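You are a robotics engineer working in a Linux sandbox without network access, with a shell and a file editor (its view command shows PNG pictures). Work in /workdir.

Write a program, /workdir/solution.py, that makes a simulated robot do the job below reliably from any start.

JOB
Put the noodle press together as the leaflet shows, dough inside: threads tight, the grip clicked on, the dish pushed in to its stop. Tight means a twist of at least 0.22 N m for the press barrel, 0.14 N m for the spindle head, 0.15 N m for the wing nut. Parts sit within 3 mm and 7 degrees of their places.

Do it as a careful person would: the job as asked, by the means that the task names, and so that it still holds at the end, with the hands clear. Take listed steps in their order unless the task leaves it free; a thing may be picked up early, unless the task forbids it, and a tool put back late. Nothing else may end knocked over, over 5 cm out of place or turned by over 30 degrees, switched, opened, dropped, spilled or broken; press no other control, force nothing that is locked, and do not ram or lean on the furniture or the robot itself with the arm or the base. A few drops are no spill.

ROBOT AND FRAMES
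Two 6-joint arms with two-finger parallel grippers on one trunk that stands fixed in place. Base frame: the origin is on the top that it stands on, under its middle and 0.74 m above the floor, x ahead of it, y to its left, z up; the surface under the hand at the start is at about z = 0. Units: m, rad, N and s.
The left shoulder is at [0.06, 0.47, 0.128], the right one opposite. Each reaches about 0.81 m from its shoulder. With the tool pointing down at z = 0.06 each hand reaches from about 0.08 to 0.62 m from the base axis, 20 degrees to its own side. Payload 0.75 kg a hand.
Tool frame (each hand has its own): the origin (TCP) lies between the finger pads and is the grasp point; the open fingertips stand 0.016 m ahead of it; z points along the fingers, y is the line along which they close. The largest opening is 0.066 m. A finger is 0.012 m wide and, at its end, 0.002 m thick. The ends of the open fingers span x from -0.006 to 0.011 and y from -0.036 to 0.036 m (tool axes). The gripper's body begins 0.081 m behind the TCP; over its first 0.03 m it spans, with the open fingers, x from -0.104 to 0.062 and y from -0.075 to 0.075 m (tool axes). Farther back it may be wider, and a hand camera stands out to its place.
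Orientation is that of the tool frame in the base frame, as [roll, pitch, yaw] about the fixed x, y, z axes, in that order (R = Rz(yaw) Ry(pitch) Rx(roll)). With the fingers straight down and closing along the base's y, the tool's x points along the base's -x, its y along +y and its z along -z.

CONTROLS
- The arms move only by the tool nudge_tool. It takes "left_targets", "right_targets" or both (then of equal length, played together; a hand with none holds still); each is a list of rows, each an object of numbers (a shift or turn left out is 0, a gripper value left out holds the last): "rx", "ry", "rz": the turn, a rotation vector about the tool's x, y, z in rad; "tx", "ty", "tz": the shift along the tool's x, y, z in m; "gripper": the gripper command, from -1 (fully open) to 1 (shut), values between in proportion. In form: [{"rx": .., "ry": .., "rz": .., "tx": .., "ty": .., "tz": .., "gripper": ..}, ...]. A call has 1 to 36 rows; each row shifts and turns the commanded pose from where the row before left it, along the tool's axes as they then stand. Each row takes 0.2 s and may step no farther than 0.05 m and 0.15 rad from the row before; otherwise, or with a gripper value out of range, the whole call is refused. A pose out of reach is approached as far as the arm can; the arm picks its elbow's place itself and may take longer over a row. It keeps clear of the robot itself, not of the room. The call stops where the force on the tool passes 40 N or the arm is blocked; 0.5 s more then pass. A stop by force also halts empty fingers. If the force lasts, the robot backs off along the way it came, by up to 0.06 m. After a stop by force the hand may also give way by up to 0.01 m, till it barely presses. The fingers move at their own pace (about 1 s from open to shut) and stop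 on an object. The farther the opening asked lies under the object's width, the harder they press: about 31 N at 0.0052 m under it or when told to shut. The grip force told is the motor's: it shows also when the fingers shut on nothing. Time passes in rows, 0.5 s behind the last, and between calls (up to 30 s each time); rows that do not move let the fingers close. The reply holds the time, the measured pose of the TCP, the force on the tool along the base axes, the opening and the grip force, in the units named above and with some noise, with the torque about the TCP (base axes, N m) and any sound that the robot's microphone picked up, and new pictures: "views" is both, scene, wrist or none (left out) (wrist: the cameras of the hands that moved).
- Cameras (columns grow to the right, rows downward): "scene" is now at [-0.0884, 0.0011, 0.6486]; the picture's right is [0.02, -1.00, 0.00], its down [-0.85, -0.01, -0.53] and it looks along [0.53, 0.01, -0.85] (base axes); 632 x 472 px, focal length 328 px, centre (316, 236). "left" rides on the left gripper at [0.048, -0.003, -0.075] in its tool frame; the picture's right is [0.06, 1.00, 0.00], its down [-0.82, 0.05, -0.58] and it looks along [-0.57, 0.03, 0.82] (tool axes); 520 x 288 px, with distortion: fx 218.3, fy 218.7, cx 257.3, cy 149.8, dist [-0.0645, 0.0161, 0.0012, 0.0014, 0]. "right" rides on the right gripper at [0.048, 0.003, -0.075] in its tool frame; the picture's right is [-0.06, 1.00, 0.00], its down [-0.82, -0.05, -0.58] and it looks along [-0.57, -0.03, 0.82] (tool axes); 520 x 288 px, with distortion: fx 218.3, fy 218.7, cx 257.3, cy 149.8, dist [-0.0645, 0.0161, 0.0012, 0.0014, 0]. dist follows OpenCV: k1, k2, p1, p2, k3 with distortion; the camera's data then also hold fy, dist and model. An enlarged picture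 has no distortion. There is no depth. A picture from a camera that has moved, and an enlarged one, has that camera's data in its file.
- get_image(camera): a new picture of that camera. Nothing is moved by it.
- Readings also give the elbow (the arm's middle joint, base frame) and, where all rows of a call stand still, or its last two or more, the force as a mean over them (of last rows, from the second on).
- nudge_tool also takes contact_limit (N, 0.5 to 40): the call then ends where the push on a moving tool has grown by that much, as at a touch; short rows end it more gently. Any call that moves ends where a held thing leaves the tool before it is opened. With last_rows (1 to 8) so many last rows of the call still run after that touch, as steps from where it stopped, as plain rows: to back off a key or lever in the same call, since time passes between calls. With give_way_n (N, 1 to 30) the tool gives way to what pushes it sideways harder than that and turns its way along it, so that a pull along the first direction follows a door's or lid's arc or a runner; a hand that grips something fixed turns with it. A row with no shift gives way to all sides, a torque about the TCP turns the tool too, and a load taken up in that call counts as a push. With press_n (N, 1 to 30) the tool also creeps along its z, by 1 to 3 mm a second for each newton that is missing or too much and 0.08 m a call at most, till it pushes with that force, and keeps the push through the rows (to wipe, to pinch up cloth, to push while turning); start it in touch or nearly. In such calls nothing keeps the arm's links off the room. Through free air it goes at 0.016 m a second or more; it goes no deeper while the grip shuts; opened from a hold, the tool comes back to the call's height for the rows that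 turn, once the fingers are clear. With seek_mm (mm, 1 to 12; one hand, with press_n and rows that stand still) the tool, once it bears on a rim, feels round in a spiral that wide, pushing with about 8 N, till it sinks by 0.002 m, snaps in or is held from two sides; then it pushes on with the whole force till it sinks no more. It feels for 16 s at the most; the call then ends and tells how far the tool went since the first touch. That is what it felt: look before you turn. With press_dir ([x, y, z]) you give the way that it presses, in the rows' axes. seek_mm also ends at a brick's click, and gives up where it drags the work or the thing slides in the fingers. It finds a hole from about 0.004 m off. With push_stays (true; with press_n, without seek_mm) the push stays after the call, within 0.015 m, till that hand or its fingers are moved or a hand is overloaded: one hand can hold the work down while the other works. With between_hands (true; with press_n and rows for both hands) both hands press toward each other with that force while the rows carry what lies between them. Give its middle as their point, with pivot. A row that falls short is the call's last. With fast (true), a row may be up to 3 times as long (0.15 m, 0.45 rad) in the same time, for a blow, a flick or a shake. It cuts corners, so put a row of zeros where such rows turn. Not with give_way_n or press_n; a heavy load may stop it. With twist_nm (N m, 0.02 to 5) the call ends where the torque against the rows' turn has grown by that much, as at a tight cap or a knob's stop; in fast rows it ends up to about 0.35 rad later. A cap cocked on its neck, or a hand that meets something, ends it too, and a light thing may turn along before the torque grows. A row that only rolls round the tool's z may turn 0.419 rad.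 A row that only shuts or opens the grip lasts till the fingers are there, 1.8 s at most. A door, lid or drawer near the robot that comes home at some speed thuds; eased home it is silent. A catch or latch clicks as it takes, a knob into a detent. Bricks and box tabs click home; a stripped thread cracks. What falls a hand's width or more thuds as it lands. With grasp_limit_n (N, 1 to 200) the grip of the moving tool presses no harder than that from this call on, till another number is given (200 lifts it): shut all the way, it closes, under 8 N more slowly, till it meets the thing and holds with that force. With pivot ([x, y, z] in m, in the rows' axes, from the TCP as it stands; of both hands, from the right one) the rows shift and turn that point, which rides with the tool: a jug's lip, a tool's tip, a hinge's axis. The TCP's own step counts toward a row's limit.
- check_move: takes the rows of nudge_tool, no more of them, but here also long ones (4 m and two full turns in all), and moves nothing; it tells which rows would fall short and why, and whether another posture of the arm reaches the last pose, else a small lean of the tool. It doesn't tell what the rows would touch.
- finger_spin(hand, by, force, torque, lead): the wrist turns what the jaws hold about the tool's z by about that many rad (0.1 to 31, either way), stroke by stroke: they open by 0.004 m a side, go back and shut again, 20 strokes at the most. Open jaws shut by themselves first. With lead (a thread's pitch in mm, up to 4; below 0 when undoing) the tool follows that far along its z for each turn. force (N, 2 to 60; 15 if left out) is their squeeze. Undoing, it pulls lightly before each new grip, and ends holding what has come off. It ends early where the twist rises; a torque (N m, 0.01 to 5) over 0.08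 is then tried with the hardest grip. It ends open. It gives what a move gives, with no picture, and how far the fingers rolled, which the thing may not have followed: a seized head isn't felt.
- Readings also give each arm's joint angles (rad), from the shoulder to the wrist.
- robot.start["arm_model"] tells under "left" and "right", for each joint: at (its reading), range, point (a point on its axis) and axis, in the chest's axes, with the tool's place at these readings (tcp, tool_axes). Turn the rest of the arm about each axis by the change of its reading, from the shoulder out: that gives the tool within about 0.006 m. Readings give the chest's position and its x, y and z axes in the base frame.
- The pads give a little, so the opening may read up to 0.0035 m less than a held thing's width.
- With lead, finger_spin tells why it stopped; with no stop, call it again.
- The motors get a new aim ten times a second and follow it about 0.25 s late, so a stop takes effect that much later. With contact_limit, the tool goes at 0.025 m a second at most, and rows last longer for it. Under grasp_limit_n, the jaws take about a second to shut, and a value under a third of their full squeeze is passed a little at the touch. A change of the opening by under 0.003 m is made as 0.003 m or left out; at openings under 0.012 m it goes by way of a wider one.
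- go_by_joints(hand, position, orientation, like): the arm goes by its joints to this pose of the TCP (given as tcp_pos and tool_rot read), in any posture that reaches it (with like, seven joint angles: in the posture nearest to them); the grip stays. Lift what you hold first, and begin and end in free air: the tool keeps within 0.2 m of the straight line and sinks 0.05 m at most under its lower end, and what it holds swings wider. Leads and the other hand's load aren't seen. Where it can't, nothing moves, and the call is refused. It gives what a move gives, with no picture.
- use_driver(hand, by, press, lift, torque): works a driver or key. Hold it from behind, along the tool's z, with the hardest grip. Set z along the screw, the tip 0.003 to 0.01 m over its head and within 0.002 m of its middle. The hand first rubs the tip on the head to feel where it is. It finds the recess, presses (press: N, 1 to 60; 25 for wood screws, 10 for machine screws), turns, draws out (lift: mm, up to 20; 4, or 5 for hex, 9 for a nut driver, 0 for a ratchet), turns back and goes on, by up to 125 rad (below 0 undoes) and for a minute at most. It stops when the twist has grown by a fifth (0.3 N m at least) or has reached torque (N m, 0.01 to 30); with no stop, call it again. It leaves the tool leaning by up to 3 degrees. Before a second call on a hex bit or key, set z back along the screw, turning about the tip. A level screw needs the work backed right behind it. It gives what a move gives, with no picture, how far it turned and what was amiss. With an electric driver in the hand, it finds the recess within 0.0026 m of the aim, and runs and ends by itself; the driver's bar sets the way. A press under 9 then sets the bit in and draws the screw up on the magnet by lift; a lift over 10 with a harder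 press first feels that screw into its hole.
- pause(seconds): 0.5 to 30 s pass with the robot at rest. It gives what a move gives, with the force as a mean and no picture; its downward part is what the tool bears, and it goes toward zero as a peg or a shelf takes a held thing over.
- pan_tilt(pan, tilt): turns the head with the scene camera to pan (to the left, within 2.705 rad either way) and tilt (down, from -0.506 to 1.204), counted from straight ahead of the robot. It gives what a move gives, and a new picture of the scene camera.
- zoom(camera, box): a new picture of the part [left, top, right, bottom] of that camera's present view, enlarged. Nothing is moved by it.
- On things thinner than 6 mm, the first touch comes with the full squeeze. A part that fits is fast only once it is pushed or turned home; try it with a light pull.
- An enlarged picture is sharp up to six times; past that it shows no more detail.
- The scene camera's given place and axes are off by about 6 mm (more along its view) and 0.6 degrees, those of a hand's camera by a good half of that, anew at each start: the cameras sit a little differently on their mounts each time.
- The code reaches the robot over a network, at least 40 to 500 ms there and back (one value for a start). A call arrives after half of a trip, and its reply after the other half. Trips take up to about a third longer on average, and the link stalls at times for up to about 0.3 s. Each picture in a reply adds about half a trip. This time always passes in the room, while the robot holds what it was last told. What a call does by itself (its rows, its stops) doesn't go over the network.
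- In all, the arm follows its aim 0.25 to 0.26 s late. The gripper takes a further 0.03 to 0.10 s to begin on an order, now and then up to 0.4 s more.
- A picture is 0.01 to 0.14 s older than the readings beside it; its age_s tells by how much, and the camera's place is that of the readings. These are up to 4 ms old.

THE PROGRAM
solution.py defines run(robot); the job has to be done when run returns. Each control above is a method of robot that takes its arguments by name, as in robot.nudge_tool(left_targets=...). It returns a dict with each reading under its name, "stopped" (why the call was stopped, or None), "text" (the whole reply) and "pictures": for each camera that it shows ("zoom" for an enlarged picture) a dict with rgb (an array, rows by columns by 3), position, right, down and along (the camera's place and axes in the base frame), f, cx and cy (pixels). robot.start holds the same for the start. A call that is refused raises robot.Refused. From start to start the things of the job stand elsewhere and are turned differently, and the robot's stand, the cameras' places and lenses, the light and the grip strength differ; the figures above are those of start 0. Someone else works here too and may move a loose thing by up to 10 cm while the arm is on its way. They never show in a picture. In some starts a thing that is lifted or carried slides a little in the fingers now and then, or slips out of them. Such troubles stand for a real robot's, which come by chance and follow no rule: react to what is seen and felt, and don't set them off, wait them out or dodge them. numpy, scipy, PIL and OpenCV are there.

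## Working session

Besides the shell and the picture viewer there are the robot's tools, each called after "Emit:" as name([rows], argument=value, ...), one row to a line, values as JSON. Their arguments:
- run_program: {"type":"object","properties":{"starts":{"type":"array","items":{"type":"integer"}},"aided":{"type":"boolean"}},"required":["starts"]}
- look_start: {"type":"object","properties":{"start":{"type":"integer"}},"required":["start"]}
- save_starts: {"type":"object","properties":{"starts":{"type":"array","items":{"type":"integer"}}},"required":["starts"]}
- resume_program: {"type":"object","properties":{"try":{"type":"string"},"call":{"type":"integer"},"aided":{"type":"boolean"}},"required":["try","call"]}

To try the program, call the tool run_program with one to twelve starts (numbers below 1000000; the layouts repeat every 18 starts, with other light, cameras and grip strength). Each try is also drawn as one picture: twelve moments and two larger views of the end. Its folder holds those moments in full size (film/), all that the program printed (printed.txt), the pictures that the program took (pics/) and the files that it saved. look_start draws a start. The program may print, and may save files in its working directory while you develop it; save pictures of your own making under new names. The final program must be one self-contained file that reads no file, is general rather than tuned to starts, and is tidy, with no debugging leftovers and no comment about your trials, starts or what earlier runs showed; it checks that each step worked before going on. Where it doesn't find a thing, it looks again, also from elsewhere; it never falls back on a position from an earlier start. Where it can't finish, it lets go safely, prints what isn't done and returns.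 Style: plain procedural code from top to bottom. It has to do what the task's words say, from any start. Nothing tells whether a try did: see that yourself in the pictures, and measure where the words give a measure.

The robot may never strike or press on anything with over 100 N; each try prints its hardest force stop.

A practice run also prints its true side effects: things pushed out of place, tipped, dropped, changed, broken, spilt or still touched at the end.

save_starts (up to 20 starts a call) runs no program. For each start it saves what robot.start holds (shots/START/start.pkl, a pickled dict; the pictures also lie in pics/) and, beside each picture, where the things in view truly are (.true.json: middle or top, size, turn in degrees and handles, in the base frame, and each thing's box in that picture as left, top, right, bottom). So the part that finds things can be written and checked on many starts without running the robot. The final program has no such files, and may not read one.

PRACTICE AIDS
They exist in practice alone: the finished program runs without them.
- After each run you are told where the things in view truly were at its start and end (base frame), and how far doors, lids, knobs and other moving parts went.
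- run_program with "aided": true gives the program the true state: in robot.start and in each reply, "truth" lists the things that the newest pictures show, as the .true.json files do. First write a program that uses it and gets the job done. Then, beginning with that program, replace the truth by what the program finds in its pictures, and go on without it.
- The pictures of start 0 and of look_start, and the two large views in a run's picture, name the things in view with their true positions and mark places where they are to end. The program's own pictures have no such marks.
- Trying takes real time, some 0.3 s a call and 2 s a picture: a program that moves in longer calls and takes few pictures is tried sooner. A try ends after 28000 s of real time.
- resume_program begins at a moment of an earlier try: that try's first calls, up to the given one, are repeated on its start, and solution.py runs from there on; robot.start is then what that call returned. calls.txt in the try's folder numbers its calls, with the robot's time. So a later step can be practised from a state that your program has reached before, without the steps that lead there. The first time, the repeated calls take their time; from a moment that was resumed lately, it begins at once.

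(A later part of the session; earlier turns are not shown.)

```bash
cd /workdir; cat src/f_find.py src/g_move.py
```

```text
# ---------------------------------------------------------------- finding things

# Colours as log(red / green) and log(blue / green), taken relative to the table top's.
COLOURS = {"table": (0.01, 0.01), "grey": (0.17, 0.04), "beige": (0.27, -0.21), "wood": (0.39, -0.28),
           "brass": (0.41, -0.62), "teal": (-0.47, 0.28), "blue": (-0.29, 0.45), "red": (0.85, -0.1)}
MATERIALS = [*COLOURS, "black", "odd"]
CELL = 2 * MM
GRID = np.dstack([*np.meshgrid(np.arange(0.02, 0.73, CELL), np.arange(-0.76, 0.76, CELL), indexing="ij")])
# For each thing: its main colour, its width in the map (mm) and the ways that it can rest.
LYING = about_x(np.pi / 2)
LOOKS = {
    "leaflet": ("grey", 150, [np.eye(4)]),
    "beige": ("beige", 240, [np.eye(4)]),
    "blue": ("blue", 240, [np.eye(4)]),
    "stand": ("teal", 140, [np.eye(4)]),
    "dish": ("grey", 76, [np.eye(4)]),
    "head": ("brass", 56, [np.eye(4), LYING, about_x(113 * DEG)]),
    "barrel": ("grey", 62, [np.eye(4), about_x(94 * DEG), about_x(np.pi)]),
    "dough": ("grey", 44, [np.eye(4), about_x(16 * DEG), LYING]),
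    "die": ("brass", 46, [np.eye(4), about_x(14 * DEG)]),
    "crank": ("teal", 44, [about_x(roll * DEG) for roll in (0, 28, -28, 90, -90)] + [about_y(-18 * DEG) @ about_x(np.pi)]),
    "grip": ("wood", 26, [np.eye(4), about_x(87 * DEG), about_x(112 * DEG), about_x(65 * DEG), about_x(np.pi)]),
    "nut": ("brass", 24, [np.eye(4)] + [LYING @ about_z(roll * DEG) for roll in (0, 19, -19)]),
}
ROUND = ("head", "barrel", "dough", "die", "grip")
FLAT = ("leaflet", "beige", "blue", "stand")


def logs_of(view):
    logs = np.log(cv2.GaussianBlur(view["rgb"].astype(np.float32), (0, 0), 0.8) + 4)
    return np.dstack([logs[..., 0] - logs[..., 1], logs[..., 2] - logs[..., 1], logs[..., 1]])


def palette_of(views):
    """The materials' colours and brightness in this light; the table is the greenest third of the pictures."""
    logs = np.vstack([logs_of(view)[::3, ::3].reshape(-1, 3) for view in views])
    green = -logs[:, :2].max(1)
    palette = np.c_[list(COLOURS.values()), np.zeros(len(COLOURS))] + np.median(logs[green > np.percentile(green, 65)], 0)
    nearest = np.linalg.norm(logs[:, None, :2] - palette[:, :2], axis=2).argmin(1)
    for board in map(MATERIALS.index, ("beige", "blue")):
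        if (nearest == board).sum() > 200:
            palette[board] = np.median(logs[nearest == board], 0)
    return palette.astype(np.float32)


def materials_in(view):
    if "materials" not in view:
        logs, palette = logs_of(view), lenses[view["camera"]]["palette"]
        distances = np.array([np.hypot(logs[..., 0] - red, logs[..., 1] - blue) for red, blue, _ in palette])
        found, off = distances.argmin(0).astype(np.uint8), distances.min(0)
        light = logs[..., 2] - palette[found, 2]
        table, grey, beige, blue = (found == MATERIALS.index(name) for name in ("table", "grey", "beige", "blue"))
        found[table & (off > 0.08) | blue & (off > 0.12) | beige & ((off > 0.07) | (np.abs(light) > 0.25))] = MATERIALS.index("odd")
        found[(table | grey) & (light < -0.85)] = MATERIALS.index("black")
        view["materials"] = found
    return view["materials"]


def silhouette(view, bodies, without=()):
    """Where the bodies lie in the picture, less their pieces of the given materials."""
    mask = np.zeros(view["size"][::-1], np.uint8)
    for body in bodies:
        for hull in body["model"]["hulls"]:
            if hull["material"] not in without:
                corners = project(view, carry(body["pose"], hull["points"])).clip(-5000, 5000)
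                cv2.fillConvexPoly(mask, cv2.convexHull(corners.round().astype(np.int32)), 1)
    return mask


def likeness(view, name):
    """1 where the picture has the thing's colour and 0.5 on other foreground, unless a known thing is there."""
    view["pose"] = camera_of(view["camera"])[0]
    worth = [1 if material == LOOKS[name][0] else 0 if material in ("table", "beige", "blue", "black") or name in FLAT
             else 0.5 for material in MATERIALS]
    known = silhouette(view, [body_of(other) for other in things if other != name], ("beige", "blue"))
    return np.float32(worth)[materials_in(view)] * (cv2.dilate(known, np.ones((7, 7))) == 0)


def from_above(views, masks, height):
    """The pictures' masks drawn into one map of the plane at this height."""
    points = np.dstack([GRID, np.full(GRID.shape[:2], height)])
    return np.max([cv2.remap(mask.astype(np.float32), project(view, points).astype(np.float32), None, cv2.INTER_LINEAR)
                   for view, mask in zip(views, masks)], 0)


def likely_spots(views, name):
    """The places on the table that look most like the thing, best first."""
    height = 0 if name in FLAT else 15 * MM
    mask = from_above(views, [likeness(view, name) for view in views], height) * link["table"]
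    if name == "leaflet":
        strips = cv2.blur(mask, (210, 12), borderType=cv2.BORDER_CONSTANT)
        row = np.argmax(strips.max(1) > 0.5)
        return [np.r_[GRID[row, np.argmax(strips[min(row + 6, len(mask) - 1)])] + [SHAPES[name]["middle"][0], 0], 0]]
    size, spots = round(LOOKS[name][1] * MM / CELL), []
    density = cv2.blur(cv2.blur(mask, (size, size)), (size // 2, size // 2))
    while len(spots) < 4 and density.max() > 0.1:
        row, column = np.unravel_index(density.argmax(), density.shape)
        spots.append(np.r_[GRID[row, column], height])
        cv2.circle(density, (int(column), int(row)), size, 0, -1)
    return spots


def floor_under(points):
    """The height of the table, a board, its bars or the stand's plate under each point."""
    heights = np.zeros(len(points))
    for name, count in (("beige", 1), ("blue", 3), ("stand", 1)):
        if name in things and not carrier_of(name):
            local = carry(inverse(pose_of(name)), points)[:, :2]
            for hull in SHAPES[name]["hulls"][:count]:
                low, high = hull["points"].min(0), hull["points"].max(0)
                heights = np.maximum(heights, ((local > low[:2]) & (local < high[:2])).all(1) * high[2])
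    return heights


def resting(name, frame):
    """The pose lowered or raised till the thing rests on what lies under it."""
    if name in FLAT:
        return shift(*frame[:2, 3]) @ about_z(yaw_of(frame))
    points = carry(frame, SHAPES[name]["points"])
    return shift(z=(floor_under(points) - points[:, 2]).max()) @ frame


def colour_match(view, body):
    """How well the thing's colour fills the body's silhouette and ends at its outline."""
    like, inside = likeness(view, body["name"]), silhouette(view, [body])
    around = cv2.dilate(inside, np.ones((25, 25))) > inside
    return like[inside > 0].sum() / max(inside.sum(), 1) - like[around].sum() / max(around.sum(), 1)


def rest_spread(name, frame):
    """How closely a resting pose is known (mm, degrees): loosely where the thing may lean on an edge."""
    if name in FLAT:
        return [6, 6, 0.3], [0.15, 0.15, 6]
    points = carry(frame, SHAPES[name]["points"])
    points = np.vstack([points.mean(0) + (points - points.mean(0)) * share for share in (0.4, 0.7, 1.1)])
    return ([4, 4, 3], [7, 7, 8]) if np.ptp(floor_under(points)) > MM else ([4, 4, 0.7], [1.5, 1.5, 8])


def best_rest(view, name, spot):
    """The resting pose near the spot that suits the picture best, and its merit."""
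    shape, others = SHAPES[name], [body for body in occluders(view) if body["name"] not in (name, "beige", "blue")]
    core = np.average([hull["middle"] for hull in shape["hulls"]], 0, [hull["radius"] ** 3 for hull in shape["hulls"]])
    wander = np.diag(spread([np.clip(shape["radius"] / MM / 5, 5, 14)] * 2 + [0.1], [0.1, 0.1, 3]) ** 2)
    found = []
    for rest in LOOKS[name][2]:
        tried, odds = [], -0.2 * (rest[2, 2] < -0.9 or name == "dough" and rest[2, 2] < 0.5)
        headings = np.arange(0, 180 if name in ("beige", "dish") else 360, 6 if name in FLAT else 10)
        if name == "leaflet":
            headings = np.arange(-21, 22, 3)
        if name in ROUND and abs(rest[2, 2]) > 0.99:
            headings = [0]
        for heading in headings:
            frame = resting(name, shift(*spot) @ about_z(heading * DEG) @ rest @ shift(*-core))
            if name != "leaflet":
                now = carry(frame, core)
                frame = resting(name, shift(*on_plane(view, project(view, spot), now[2]) - now) @ frame)
            body = {"name": name, "model": shape, "pose": frame}
            score, twist = guesses(view, [body], wander, count=560)[0]
            tried.append((score, odds, displaced([body], twist)[0]))
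        found += sorted(tried, key=lambda item: -item[0])[:4]
    results = []
    for _, odds, body in found:
        body.update(pose=resting(name, body["pose"]), slopes=0)
        prior = expectation(view, [body])[1] + np.diag(spread(*rest_spread(name, body["pose"])) ** 2)
        body = displaced([body], fit(view, [body], prior, np.zeros(6), others, (10, 8, 5, 3))[0])[0]
        results.append((agreement(view, body, others)[0] + 0.5 * colour_match(view, body) + odds, body["pose"]))
    return max(results, key=lambda result: result[0])


def find(views, name):
    """Searches the views for the thing, enlarges the likely spots and takes the best fit into the belief."""
    things.pop(name, None)
    results = []
    for spot in likely_spots(views, name):
        reach = SHAPES[name]["radius"] + 20 * MM
        view = snapshot(views[0]["camera"], spot + reach * np.vstack([np.eye(3), -np.eye(3)]))
        results.append((*best_rest(view, name, spot), view))
        if results[-1][0] > 0.92:
            break
    merit, frame, view = max(results, key=lambda result: result[0], default=(0, None, None))
    if merit < 0.8:
        return False
    believe(name, resting(name, frame) if name in FLAT else frame, None, *rest_spread(name, frame))
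    return name == "leaflet" or name in observe(view, [body_of(name)])


def survey():
    """Pictures of the two halves of the table; the first ones also tell where the table and the napkin are."""
    views = [snapshot("scene", [[0.1, 0.02 * -side, 0], [0.7, 0.02 * -side, 0], [0.3, 0.62 * side, 0]]) for side in (1, -1)]
    if "table" not in link:
        lenses["scene"]["palette"] = palette_of(views)
        top, red = [np.uint8(from_above(views, [materials_in(view) == MATERIALS.index(material) for view in views],
                                        15 * MM) > 0.5) for material in ("table", "red")]
        top = cv2.fillConvexPoly(0 * top, cv2.convexHull(cv2.findNonZero(cv2.erode(top, np.ones((9, 9))))), 1)
        _, patches, sizes, _ = cv2.connectedComponentsWithStats(cv2.dilate(red, np.ones((13, 13))))
        cloth = (patches > 0) & (sizes[patches, cv2.CC_STAT_AREA] > 2000)
        link["table"] = top * ~cloth * (np.linalg.norm(GRID, axis=2) > 0.08)
        folds = GRID[::4, ::4][cv2.erode(np.uint8(cloth), np.ones((17, 17)))[::4, ::4] > 0]
        link["cloth"] = np.c_[folds, np.full(len(folds), 0.025)]
    return views


# ---------------------------------------------------------------- moving the arms

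OPEN = 65.9 * MM
PLAY = np.array([4.5, 28, 8.2, 3.5, 2, 4.5]) / 1000
SAFE_RANGE = np.array([[-2.9, 2.9], [-1.6, 1.15], [0.56, 2.85], [-2.9, 2.9], [0.25, 2.12], [-2.98, 2.98]])
HAND_SOLIDS = [box(-22, 22, -77, 77, -100, -75), box(20, 64, -13, 13, -95, -68), box(-42, 15, -21, 21, -135, -100),
               box(-42, 28, -35, 35, -225, -135),
               np.array([(x, y, z) for x, z in ((-110, -96), (-120, -119), (-77, -139), (-42, -135), (-42, -105))
                         for y in (-23, 23)])]


def slack_of(joints):
    """How far the joints are from their safe limits, and the wrist from the waist's axis, in rad."""
    if joints is None:
        return -1.0
    outward = UPPER_ARM * np.sin(joints[1] + CRANKED) + FOREARM * np.sin(joints[1] + joints[2])
    return min((joints - SAFE_RANGE[:, 0]).min(), (SAFE_RANGE[:, 1] - joints).min(), 6 * (outward - 0.1))


def joints_for(hand, tool):
    """The joint readings at which the tool truly has this pose, or None."""
    own = errors[SLOTS[hand]]
    joints = backward(hand, shift(*-own[6:9]) @ tool @ inverse(nudged(own[9:15])))
    return None if joints is None else joints - own[:6]


def play_of(hand):
    """How far each joint may trail its aim; the shoulder's friction grows with the reach."""
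    wrist = links_of(hand, arms[hand]["joints"])[4][:3, 3]
    return PLAY * [1, np.linalg.norm((wrist - shoulder(hand))[:2]), 1, 1, 1, 1]


def row_of(change):
    return dict(zip(("tx", "ty", "tz", "rx", "ry", "rz"), map(float, np.r_[change[:3, 3], turn_of(change)])))


def drive(hand, postures, pace=1.0, touching=False, **options):
    """Runs the joints through the postures, with the aim leading each joint by its play."""
    arm, play = arms[hand], play_of(hand)
    start = now = arm["joints"]
    lead, aims = (arm["aim"] - now).clip(-play, play), [arm["aim"]]
    for posture in postures:
        change = posture - now
        lead = np.where(np.abs(change) > 0.0008, 0.9 * play * np.sign(change), lead)
        far, angle = np.sum([gap(forward(hand, now + change * k / 4), forward(hand, now + change * (k + 1) / 4))
                             for k in range(4)], 0)
        count = int(max(far / 0.03, angle / 0.11, np.abs(change).max() / 0.15) / pace) + 1
        first = int(np.abs(now + lead - aims[-1]).max() < 0.002)
        aims += [now + lead + change * k / count for k in range(first, count + 1)]
        now = posture
    aims[-1:] = [aims[-1] + (aims[-2] - aims[-1]) * share for share in (0.45, 0.15, 0)]
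    tools = [forward(hand, aim) for aim in aims]
    rows = [row_of(inverse(a) @ b) for a, b in zip(tools, tools[1:])]
    for first in range(0, len(rows), 36):
        reply = call("nudge_tool", **{hand + "_targets": rows[first:first + 36]}, **options)
        if reply["stopped"] or "out of reach" in reply["text"]:
            arm["aim"] = arm["joints"]
            return {**reply, "stopped": reply["stopped"] or "out of reach"}
    arm["aim"] = aims[-1]
    if not touching:
        lag, moved = aims[-1] - arm["joints"], (arm["joints"] - start) * np.sign(lead) > 0.002
        arm["aim"] = arm["joints"] + np.where(moved, (lag + play * np.sign(lead)) / 2, lag).clip(-1.2 * play, 1.2 * play)
    return reply


def line_between(start, goal):
    """Poses along the straight way to the goal."""
    far, angle = gap(start, goal)
    count = int(max(far / 0.01, angle / 0.08)) + 1
    return [pose(start[:3, :3] @ turn(turn_of(inverse(start) @ goal) * k / count),
                 start[:3, 3] + (goal - start)[:3, 3] * k / count) for k in range(1, count + 1)]


def glide(hand, goal, pace=1.0, **options):
    """Moves the tool along a straight line."""
    postures = [joints_for(hand, tool) for tool in line_between(pose_of(hand), goal)]
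    if min(map(slack_of, postures)) < -0.2:
        raise Setback(f"the {hand} arm does not reach")
    return drive(hand, postures, pace, **options)


def settle(hand, goal, within=0.8 * MM, tries=4):
    """Moves the tool to the goal and corrects what the soft joints leave over; returns the distance left."""
    for _ in range(tries):
        off = np.linalg.norm((pose_of(hand) - goal)[:3, 3] * [1, 1, 0.6])
        if off < within and gap(pose_of(hand), goal)[1] < 20 * within or glide(hand, goal)["stopped"]:
            break
    return gap(pose_of(hand), goal)[0]


def set_jaws(hand, width, force=200):
    order = float(np.clip(1 - 2 * width / OPEN, -1, 1))
    return call("nudge_tool", **{hand + "_targets": [{"gripper": order}]}, grasp_limit_n=force)


# ---------------------------------------------------------------- keeping clear

def surface(shape, spacing):
    """Points spread over the faces of a model."""
    points = []
    for hull in shape["hulls"]:
        for corners in hull["points"][ConvexHull(hull["points"]).simplices]:
            shares = np.linspace(0, 1, int(np.linalg.norm(corners - np.roll(corners, 1, 0), axis=1).max() / spacing * 2) + 2)
            points += [corners[0] + (corners[1] - corners[0]) * u + np.outer(shares[shares <= 1.001 - u], corners[2] - corners[0])
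                       for u in shares]
    points = np.vstack(points)
    return points[np.unique(np.round(points / spacing), axis=0, return_index=True)[1]]


SURFACES = {name: surface(shape, np.clip(shape["radius"] / 14, 3 * MM, 12 * MM)) for name, shape in SHAPES.items()}
TRUNK = surface(model([("black", lathe((48, 0), (48, 60))), ("black", lathe((30, 60), (30, 500)))]), 15 * MM)


def obstacles(without=()):
    """Points on everything that stands on the table."""
    clouds = [carry(pose_of(name), SURFACES[name]) for name in things if name not in without and not carrier_of(name)]
    return np.vstack([TRUNK, link.get("cloth", TRUNK[:0]), *clouds])


def bulk_of(solids):
    """Corners and face planes of convex solids given in mm."""
    planes = [np.unique(ConvexHull(points * MM).equations.round(5), axis=0) for points in solids]
    corners, most = np.vstack(solids) * MM, max(map(len, planes))
    return {"corners": corners, "low": corners.min(0) - 0.03, "high": corners.max(0) + 0.03,
            "planes": np.float32([np.resize(rows, (most, 4)) for rows in planes]).transpose(1, 0, 2).copy()}


def hand_solids(width):
    sections = [(-3, 8, 0, 2, 16), (-12, 15, 0, 15, -15), (-26, 27, 0, 29, -48), (-26, 27, 0, 29, -76)]
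    return HAND_SOLIDS + [np.vstack([finger_section(*a, side), finger_section(*b, side)]) + [0, side * width / MM / 2, 0]
                          for a, b in zip(sections, sections[1:]) for side in (1, -1)]


@functools.cache
def hand_bulk(width):
    return bulk_of(hand_solids(width))


def present_bulk(hand):
    """The hand as it is, with a box round what it holds."""
    solids = hand_solids(arms[hand]["width"])
    for name in things:
        if carrier_of(name) == hand:
            limits = np.c_[SHAPES[name]["points"].min(0), SHAPES[name]["points"].max(0)]
            solids.append(carry(inverse(pose_of(hand)) @ pose_of(name), box(*limits.ravel())) / MM)
    return bulk_of(solids)


def room(tool, bulk, cloud):
    """The distance from the bulk at this pose to the nearest of the points, up to 30 mm."""
    local = np.float32(inverse(tool)[:3, :3] @ cloud.T + inverse(tool)[:3, 3:])
    local = local[:, ((local > bulk["low"][:, None]) & (local < bulk["high"][:, None])).all(0)]
    sides = bulk["planes"] @ np.vstack([local, np.ones_like(local[:1])])
    return float(sides.max(0).min(initial=0.03))


def arm_room(hand, joints, bulk, cloud):
    """The distance from the hand and forearm to the table and the points."""
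    own = errors[SLOTS[hand]]
    links = [shift(*own[6:9]) @ frame for frame in links_of(hand, joints + own[:6])]
    local = carry(inverse(links[3]), cloud[cloud[:, 2] > 0.05])
    local[:, 2] = np.maximum(np.abs(local[:, 2] - SIDE[hand] * FOREARM / 2) - FOREARM / 2, 0)
    return min(room(links[6], bulk, cloud), carry(links[6], bulk["corners"])[:, 2].min(),
               np.linalg.norm(local, axis=1).min() - 0.04)


def travel(hand, goal):
    """Takes the tool through free air to the goal, by a way round where the straight one is blocked."""
    for other in SIDE:
        if other != hand:
            park(other)
    move_freely(hand, goal)


def free_way(start, end, clear):
    """Postures from start to end with clear legs between them, grown at random from both ends; or None."""
    if clear(start, end):
        return [start, end]
    trees = [[start]], [[end]]
    for attempt in range(500):
        own, other = trees[attempt % 2], trees[1 - attempt % 2]
        way = own[RANDOM.integers(min(len(own), 1 + attempt // 30))]
        step = way[-1] + RANDOM.uniform(0.1, 0.5) * RANDOM.standard_normal(6) * [0.4, 0.7, 0.7, 0.5, 0.7, 0.7]
        if clear(way[-1], step):
            own.append(way + [step])
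            for partner in sorted(other, key=lambda branch: np.linalg.norm(branch[-1] - step))[:2]:
                if clear(step, partner[-1]):
                    return (own[-1] + partner[::-1])[::-1 if attempt % 2 else 1]
    return None


def move_freely(hand, goal):
    start, end = arms[hand]["joints"], joints_for(hand, goal)
    if slack_of(end) < -0.1:
        raise Setback(f"the {hand} arm does not reach")
    bulk, cloud = present_bulk(hand), obstacles()
    ends = [(joints, arm_room(hand, joints, bulk, cloud) - 2 * MM) for joints in (start, end)]
    least = min(slack_of(start), slack_of(end), 0) - 0.01

    def blocked(joints):
        needed = min(margin, *(free + 0.04 * np.linalg.norm(joints - near) for near, free in ends))
        return slack_of(joints) < least or arm_room(hand, joints, bulk, cloud) < needed

    def clear(a, b):
        shares = RANDOM.permutation(np.linspace(0, 1, int(np.abs(b - a).max() / 0.03) + 2))
        return not any(blocked(a + (b - a) * share) for share in (1, *shares))

    for margin in (25 * MM, 14 * MM, 7 * MM):
        way = free_way(start, end, clear)
        if way:
            if drive(hand, way[1:])["stopped"]:
                raise Setback(f"the {hand} arm was stopped on its way")
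            return
    raise Setback(f"no free way for the {hand} arm")


def park(hand):
    goal = pose(DOWN, [0.25, 0.5 * SIDE[hand], 0.28])
    if gap(pose_of(hand), goal)[0] > 0.03:
        move_freely(hand, goal)
```

```bash
cd /workdir; cat src/h_hold.py
```

```text
# ---------------------------------------------------------------- choosing a grasp

PINCH = np.array([1.0, 0, 9]) * MM
# Where each thing is pinched (mm), its width there (mm) and the squeeze (N); the crank has its pin as well.
HOLDS = {"stand": ((0, 0, 53.5), 49, 200), "die": ((0, 0, 9.5), 48.2, 200), "barrel": ((0, 0, 48), 50.2, 200),
         "dough": ((0, 0, 32), 39, 2), "head": ((0, 0, 15), 57.8, 200), "crank": ((2, 0, 9.5), 22.6, 200),
         "nut": ((0, 0, 14.5), 39.8, 200), "grip": ((0, 0, 19), 21.5, 200), "dish": ((30, 34.3, 13), 2.8, 200),
         "pin": ((57.2, 0, 25), 7.6, 200)}
TILTS = np.array([0, 15, 30, 40, 45, 50, 55, 70, 90, 110, 130, 135]) * DEG
TILTS = np.r_[TILTS, -TILTS[1:]]
BODY = bulk_of(HAND_SOLIDS)


def grasp_at(point, azimuth, tilt=0.0, roll=0.0):
    """The tool's pose in a thing's frame that pinches it at the point (mm); tilt 0 is from straight above."""
    return shift(*np.array(point) * MM) @ about_z(azimuth) @ about_x(roll) @ about_y(tilt) @ DOWN @ shift(*-PINCH)


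def grasps_of(name, frame, tilts=TILTS):
    """Ways to hold a thing that has this pose, with the fingers side by side and pointing more or less down."""
    upright = frame[2, 2] > 0.8
    hold = "pin" if name == "crank" and not upright else name
    point, width, force = HOLDS[hold]
    if name == "dish":
        ways = [(np.multiply(point, (end, side, 1)), azimuth, -12 * DEG * side * np.cos(azimuth))
                for end in (1, -1) for side in (1, -1) for azimuth in (0, np.pi)]
    elif hold == "crank":
        ways = [(point, azimuth, 0) for azimuth in (0, np.pi)]
    elif hold == "nut":
        ways = [(point, azimuth, 0) for azimuth in (np.pi / 2, -np.pi / 2)]
    else:
        across = np.arctan2(frame[2, 1], frame[2, 0])
        ways = [(point, across + turned * DEG, 0) for turned in range(0, 360, 15 if abs(frame[2, 2]) > 0.8 else 180)]
    low = name == "nut" and not upright and abs(frame[2, 0]) > 0.1
    grasps = [{"pose": grasp_at(point, azimuth, tilt, roll), "hold": hold, "azimuth": azimuth, "tilt": tilt,
               "low": low, "width": width * MM, "open": min(OPEN, (width + (9 if low else 20)) * MM), "force": force}
              for point, azimuth, roll in ways for tilt in tilts if not low or 60 * DEG < abs(tilt) < 120 * DEG]
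    return [grasp for grasp in grasps if (frame @ grasp["pose"])[2, 2] < -0.6]


def finger_points(grasp):
    """Corners along the fingers' lower ends, open and shut."""
    return np.vstack([finger_section(-3 - 0.29 * up, 8 + 0.23 * up, 0, 2 + 0.42 * up, 16 - up, side) * MM
                      + [0, side * width / 2, 0] for up in (0, 6, 14) for side in (1, -1)
                      for width in (grasp["open"], grasp["width"])])


def above_floor(frame, grasp):
    """The tool's pose for the grasp, raised so that the fingertips stay clear of what the thing lies on."""
    tool = frame @ grasp["pose"]
    points = carry(tool, finger_points(grasp))
    return shift(z=max(0, (floor_under(points) + 1.2 * MM - points[:, 2]).max())) @ tool


def way_to(tool):
    """The tool's poses on its approach, which is short high up, where the arms' reach is scarce."""
    return [tool @ shift(z=-back) for back in ((0.07, 0.03, 0) if tool[2, 3] < 0.12 else (0.028, 0.014, 0))]


def ease_of(hand, tools):
    """How far from its joints' limits the arm stays at the first and last of the poses."""
    return min(slack_of(joints_for(hand, tool)) for tool in (tools[0], tools[-1]))


def room_for(hand, name, tools, opening):
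    """The clearance of the fingers and of the rest of the arm at these poses."""
    parts, everything, bulk = obstacles((name, "beige", "blue")), obstacles((name,)), hand_bulk(opening)
    return (min(room(tool, bulk, parts) for tool in tools),
            min(arm_room(hand, joints_for(hand, tool), BODY, everything) for tool in tools))


def picks(name, frame, grasps, hands, count=30):
    """Those of the grasps that one of the arms can reach with room to spare, best first."""
    options = []
    for grasp in grasps:
        for hand in hands:
            if ease_of(hand, way_to(frame @ grasp["pose"])) > 0:
                tool = above_floor(frame, grasp)
                ease, lifted = ease_of(hand, way_to(tool)), gap(tool, frame @ grasp["pose"])[0] / MM
                if ease > 0 and lifted < (14 if grasp["low"] else 6):
                    cost = 3 * max(0, 0.4 - ease) + 0.15 * lifted + 1 + tool[2, 2] + RANDOM.uniform(0, 0.05)
                    options.append({**grasp, "hand": hand, "tool": tool, "cost": cost + grasp.get("cost", 0)})
    found = []
    for option in sorted(options, key=lambda option: option["cost"]):
        fingers, body = room_for(option["hand"], name, way_to(option["tool"]), option["open"])
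        if fingers > (1.5 * MM if option["tool"][2, 3] < 0.06 else -MM) and body > 5 * MM:
            option["cost"] += max(0, 1 - fingers / (12 * MM)) + max(0, 1 - body / (20 * MM))
            found.append(option)
            if len(found) == count:
                break
    return sorted(found, key=lambda option: option["cost"])


# ---------------------------------------------------------------- taking and setting down

def reattach(name, on, shifts, turns):
    believe(name, pose_of(name), on, shifts, turns)


def spot(name, camera, shifts, turns):
    """Looks for a thing where it should be, then more widely; tells whether it was seen."""
    for scale in (1, 3):
        doubt(name, np.multiply(shifts, scale), np.multiply(turns, scale))
        if name in look(camera, points_of(name, 0.02)):
            return True
    return False


def approach(name, grasp):
    """Brings the open hand close to a thing, looking at it twice on the way."""
    hand = grasp["hand"]
    set_jaws(hand, grasp["open"])
    travel(hand, way_to(above_floor(pose_of(name), grasp))[0])
    for stage in (0, 1):
        settle(hand, way_to(above_floor(pose_of(name), grasp))[stage], 4 * MM, 2)
        if not spot(name, hand, [1.5, 1.5, 0.2], [1, 1, 2]):
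            link["missed"] = name
            raise Setback(f"the {name} is not where it was")


def pinch(name, grasp, width, force):
    """Shuts the fingers on the thing, which they move to their middle."""
    hand = grasp["hand"]
    set_jaws(hand, width, force)
    if not -4.5 * MM < arms[hand]["width"] - grasp["width"] < 3 * MM:
        withdraw(hand, 4 * MM * UP)
        raise Setback(f"the {name} is not between the fingers")
    arms[hand]["held"] = arms[hand]["width"]
    offset = (inverse(pose_of(hand)) @ pose_of(name) @ grasp["pose"])[1, 3]
    believe(name, shift(*-offset * pose_of(hand)[:3, 1]) @ pose_of(name), hand, 1.0, 2.0)


def scoop(name, grasp):
    """Catches a nut that lies on a wing tip lightly by its tips, rolls it level and slides the fingers deeper."""
    hand = grasp["hand"]
    glide(hand, shift(z=-4 * MM) @ above_floor(pose_of(name), grasp), touching=True)
    pinch(name, grasp, grasp["width"] - 8 * MM, 4)
    frame = pose_of(name)
    level = frame @ about_z(wrap(np.arctan2(frame[2, 1], frame[2, 0]) - np.pi / 2, np.pi))
    glide(hand, tool_for(name, shift(z=MM) @ level), 0.5, touching=True)
    if holds(hand):
        glide(hand, shift(z=-14 * MM) @ pose_of(hand), 0.5, touching=True)
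    pinch(name, grasp, grasp["width"] - 8 * MM, grasp["force"])
    doubt(name, [3, 0.3, 3], 4)


def take(name, grasp):
    approach(name, grasp)
    settle(grasp["hand"], shift(z=3 * MM * grasp["low"]) @ above_floor(pose_of(name), grasp), 1.2 * MM, 5)
    if grasp["low"]:
        scoop(name, grasp)
    else:
        pinch(name, grasp, 0, grasp["force"])


def tool_for(name, frame):
    """The pose of the carrying tool that puts the thing at this pose."""
    return frame @ inverse(things[name]["local"])


def holds(hand):
    return arms[hand]["width"] > arms[hand]["held"] - 5 * MM


def check_hold(name):
    """Makes sure that the thing is still held, and looks where it sits in the fingers."""
    hand = carrier_of(name)
    if not holds(hand):
        raise Setback(f"the {name} has left the fingers")
    if not spot(name, hand, [1.5, 0.3, 1.5], [1, 3, 1]) and name != "dough":
        raise Setback(f"the {name} has slid in the fingers")


def withdraw(hand, way, pace=1.0):
    """Shifts the tool by as much of this way as the arm can reach."""
    for share in np.linspace(1, 0.1, 10):
        goal = shift(*way * share) @ pose_of(hand)
        if slack_of(joints_for(hand, goal)) > -0.1:
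            glide(hand, goal, pace)
            return


def lift(name):
    withdraw(carrier_of(name), 0.035 * UP, 0.6)
    check_hold(name)


def let_go(name, on, shifts, turns, back=0.06):
    """Eases the push, opens the fingers and draws the hand back."""
    hand = carrier_of(name)
    drive(hand, [arms[hand]["joints"]], touching=True)
    reattach(name, on, shifts, turns)
    set_jaws(hand, min(OPEN, arms[hand]["width"] + 18 * MM))
    withdraw(hand, -back * pose_of(hand)[:3, 2])


def set_down(name, frame):
    hand = carrier_of(name)
    travel(hand, tool_for(name, shift(z=0.03) @ frame))
    check_hold(name)
    settle(hand, tool_for(name, shift(z=6 * MM) @ frame), 2 * MM, 3)
    for depth in (1, 3):
        glide(hand, tool_for(name, shift(z=-depth * MM) @ frame), touching=True)
    let_go(name, None, [2, 2, 0], [1, 1, 4])
    upright = frame[2, 2] > 0.9
    frame = aligning(frame[:3, 2], UP) @ frame if upright else frame
    believe(name, resting(name, pose(frame, pose_of(name)[:3, 3])), None, 0.7, 1)
    if not spot(name, hand, [2, 2, 0.2], [1, 1, 4] if upright else [7, 7, 4]):
        link["missed"] = name
        raise Setback(f"the {name} did not stay where it was set down")


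# ---------------------------------------------------------------- fetching a part

# The tilt in degrees at which a part lies on its side.
SIDEWAYS = {"barrel": 94, "dough": 90, "head": 113, "pin": 90, "nut": 90, "grip": 87}
LEAN = (-56 * DEG, 46 * DEG)


def free_spots(name):
    """Level places on the table or a board with free room round them, as (x, y, z, room)."""
    spots = GRID[::10, ::10][cv2.erode(link["table"], np.ones((41, 41)))[::10, ::10] > 0]
    cloud = np.vstack([obstacles((name, "beige", "blue"))[::5, :2], link["reserved"]])
    rim = circle(1, 0)[::2] * (np.linalg.norm((SHAPES[name]["points"] - SHAPES[name]["middle"])[:, :2], axis=1).max()
                               + 10 * MM)
    found = []
    for x, y in spots[(spots[:, 0] > 0.1) & (np.abs(spots[:, 1]) < 0.5)]:
        heights = floor_under(np.vstack([rim, 0.5 * rim]) + [x, y, 0])
        free = np.linalg.norm(cloud - [x, y], axis=1).min() - np.linalg.norm(rim[0])
        if np.ptp(heights) < MM and free > 0.012:
            found.append((x, y, heights[0], free))
    return np.array(found).reshape(-1, 4)


def place_for(name, grasp, pitch, spots, good):
    """A pose at one of the spots, for which good holds, where the hand can set the thing down; or None."""
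    hand, rest = grasp["hand"], about_y(pitch) @ about_z(-grasp["azimuth"])
    rest = shift(*-carry(rest, SHAPES[name]["middle"]) * [1, 1, 0]) @ rest
    rest = shift(z=-carry(rest, SHAPES[name]["points"])[:, 2].min()) @ rest
    rests, tries = [about_z(heading) @ rest for heading in np.arange(12) * 30 * DEG], 0
    for x, y, z, _ in spots[np.linalg.norm(spots[:, :2] - shoulder(hand)[:2], axis=1) < 0.7]:
        frames = [shift(x, y, z) @ rest for rest in rests]
        ways = [way_to(frame @ grasp["pose"]) for frame in frames]
        eases = np.array([min(ease_of(hand, way), 0.5) + RANDOM.uniform(0, 0.02) for way in ways])
        for index in np.argsort(-eases)[:(eases > 0.12).sum()][:4]:
            fingers, body = room_for(hand, name, ways[index], grasp["open"])
            if fingers > 12 * MM and body > 7 * MM and good(frames[index]):
                return frames[index]
            tries += 1
        if tries > 60:
            break
    return None


def next_move(name, hands, ready):
    """A grasp and a place that bring a part nearer to being ready for these hands: upright and within reach."""
    frame, spots = pose_of(name), free_spots(name)
    far = np.min([np.linalg.norm(spots[:, :2] - shoulder(hand)[:2], axis=1) for hand in hands], 0)
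    costs = (0.5 * np.linalg.norm(spots[:, :2] - frame[:2, 3], axis=1) - 5 * np.minimum(spots[:, 3], 0.07)
             + 2 * np.maximum(np.abs(far - 0.39) - 0.07, 0) + RANDOM.uniform(0, 0.03, len(spots)))
    spots, far = spots[np.argsort(costs)], far[np.argsort(costs)]
    options = picks(name, frame, grasps_of(name, frame), SIDE, 200)
    lying = SIDEWAYS.get(options[0]["hold"], 0) * DEG if options else 0
    standing = [0, 15 * DEG] if options and options[0]["low"] else [0]

    def can_stand(place):
        return picks(name, place, grasps_of(name, place, TILTS[(TILTS > LEAN[0]) & (TILTS < LEAN[1])]), SIDE, 1)

    def anywhere(place):
        return True

    for pitches, within, good in ((standing, 0.57, ready), (standing, 1, anywhere), ({lying, -lying}, 1, can_stand)):
        moves = [(grasp, pitch) for grasp in options for pitch in pitches if LEAN[0] < grasp["tilt"] + pitch < LEAN[1]]
        kinds = {(grasp["hand"], grasp["tilt"], pitch): (grasp, pitch) for grasp, pitch in moves[::-1]}
        for grasp, pitch in sorted(kinds.values(), key=lambda move: move[0]["cost"] + abs(move[0]["tilt"] + move[1]) / 2
                                   + 0.5 * (move[0]["hand"] not in hands)):
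            place = place_for(name, grasp, pitch, spots[far < within], good)
            if place is not None:
                return grasp, place
    raise Setback(f"no arm can get at the {name}")


def move_on(name, hands, ready):
    grasp, place = next_move(name, hands, ready)
    take(name, grasp)
    lift(name)
    set_down(name, place)


def fetch(name, hands, ready):
    """Takes a part with a grasp that ready offers, first standing it up or passing it on if there is none."""
    for _ in range(5):
        options = ready(pose_of(name))
        if options:
            take(name, options[0])
            lift(name)
            return
        move_on(name, hands, ready)
    raise Setback(f"the {name} does not get within reach")
```

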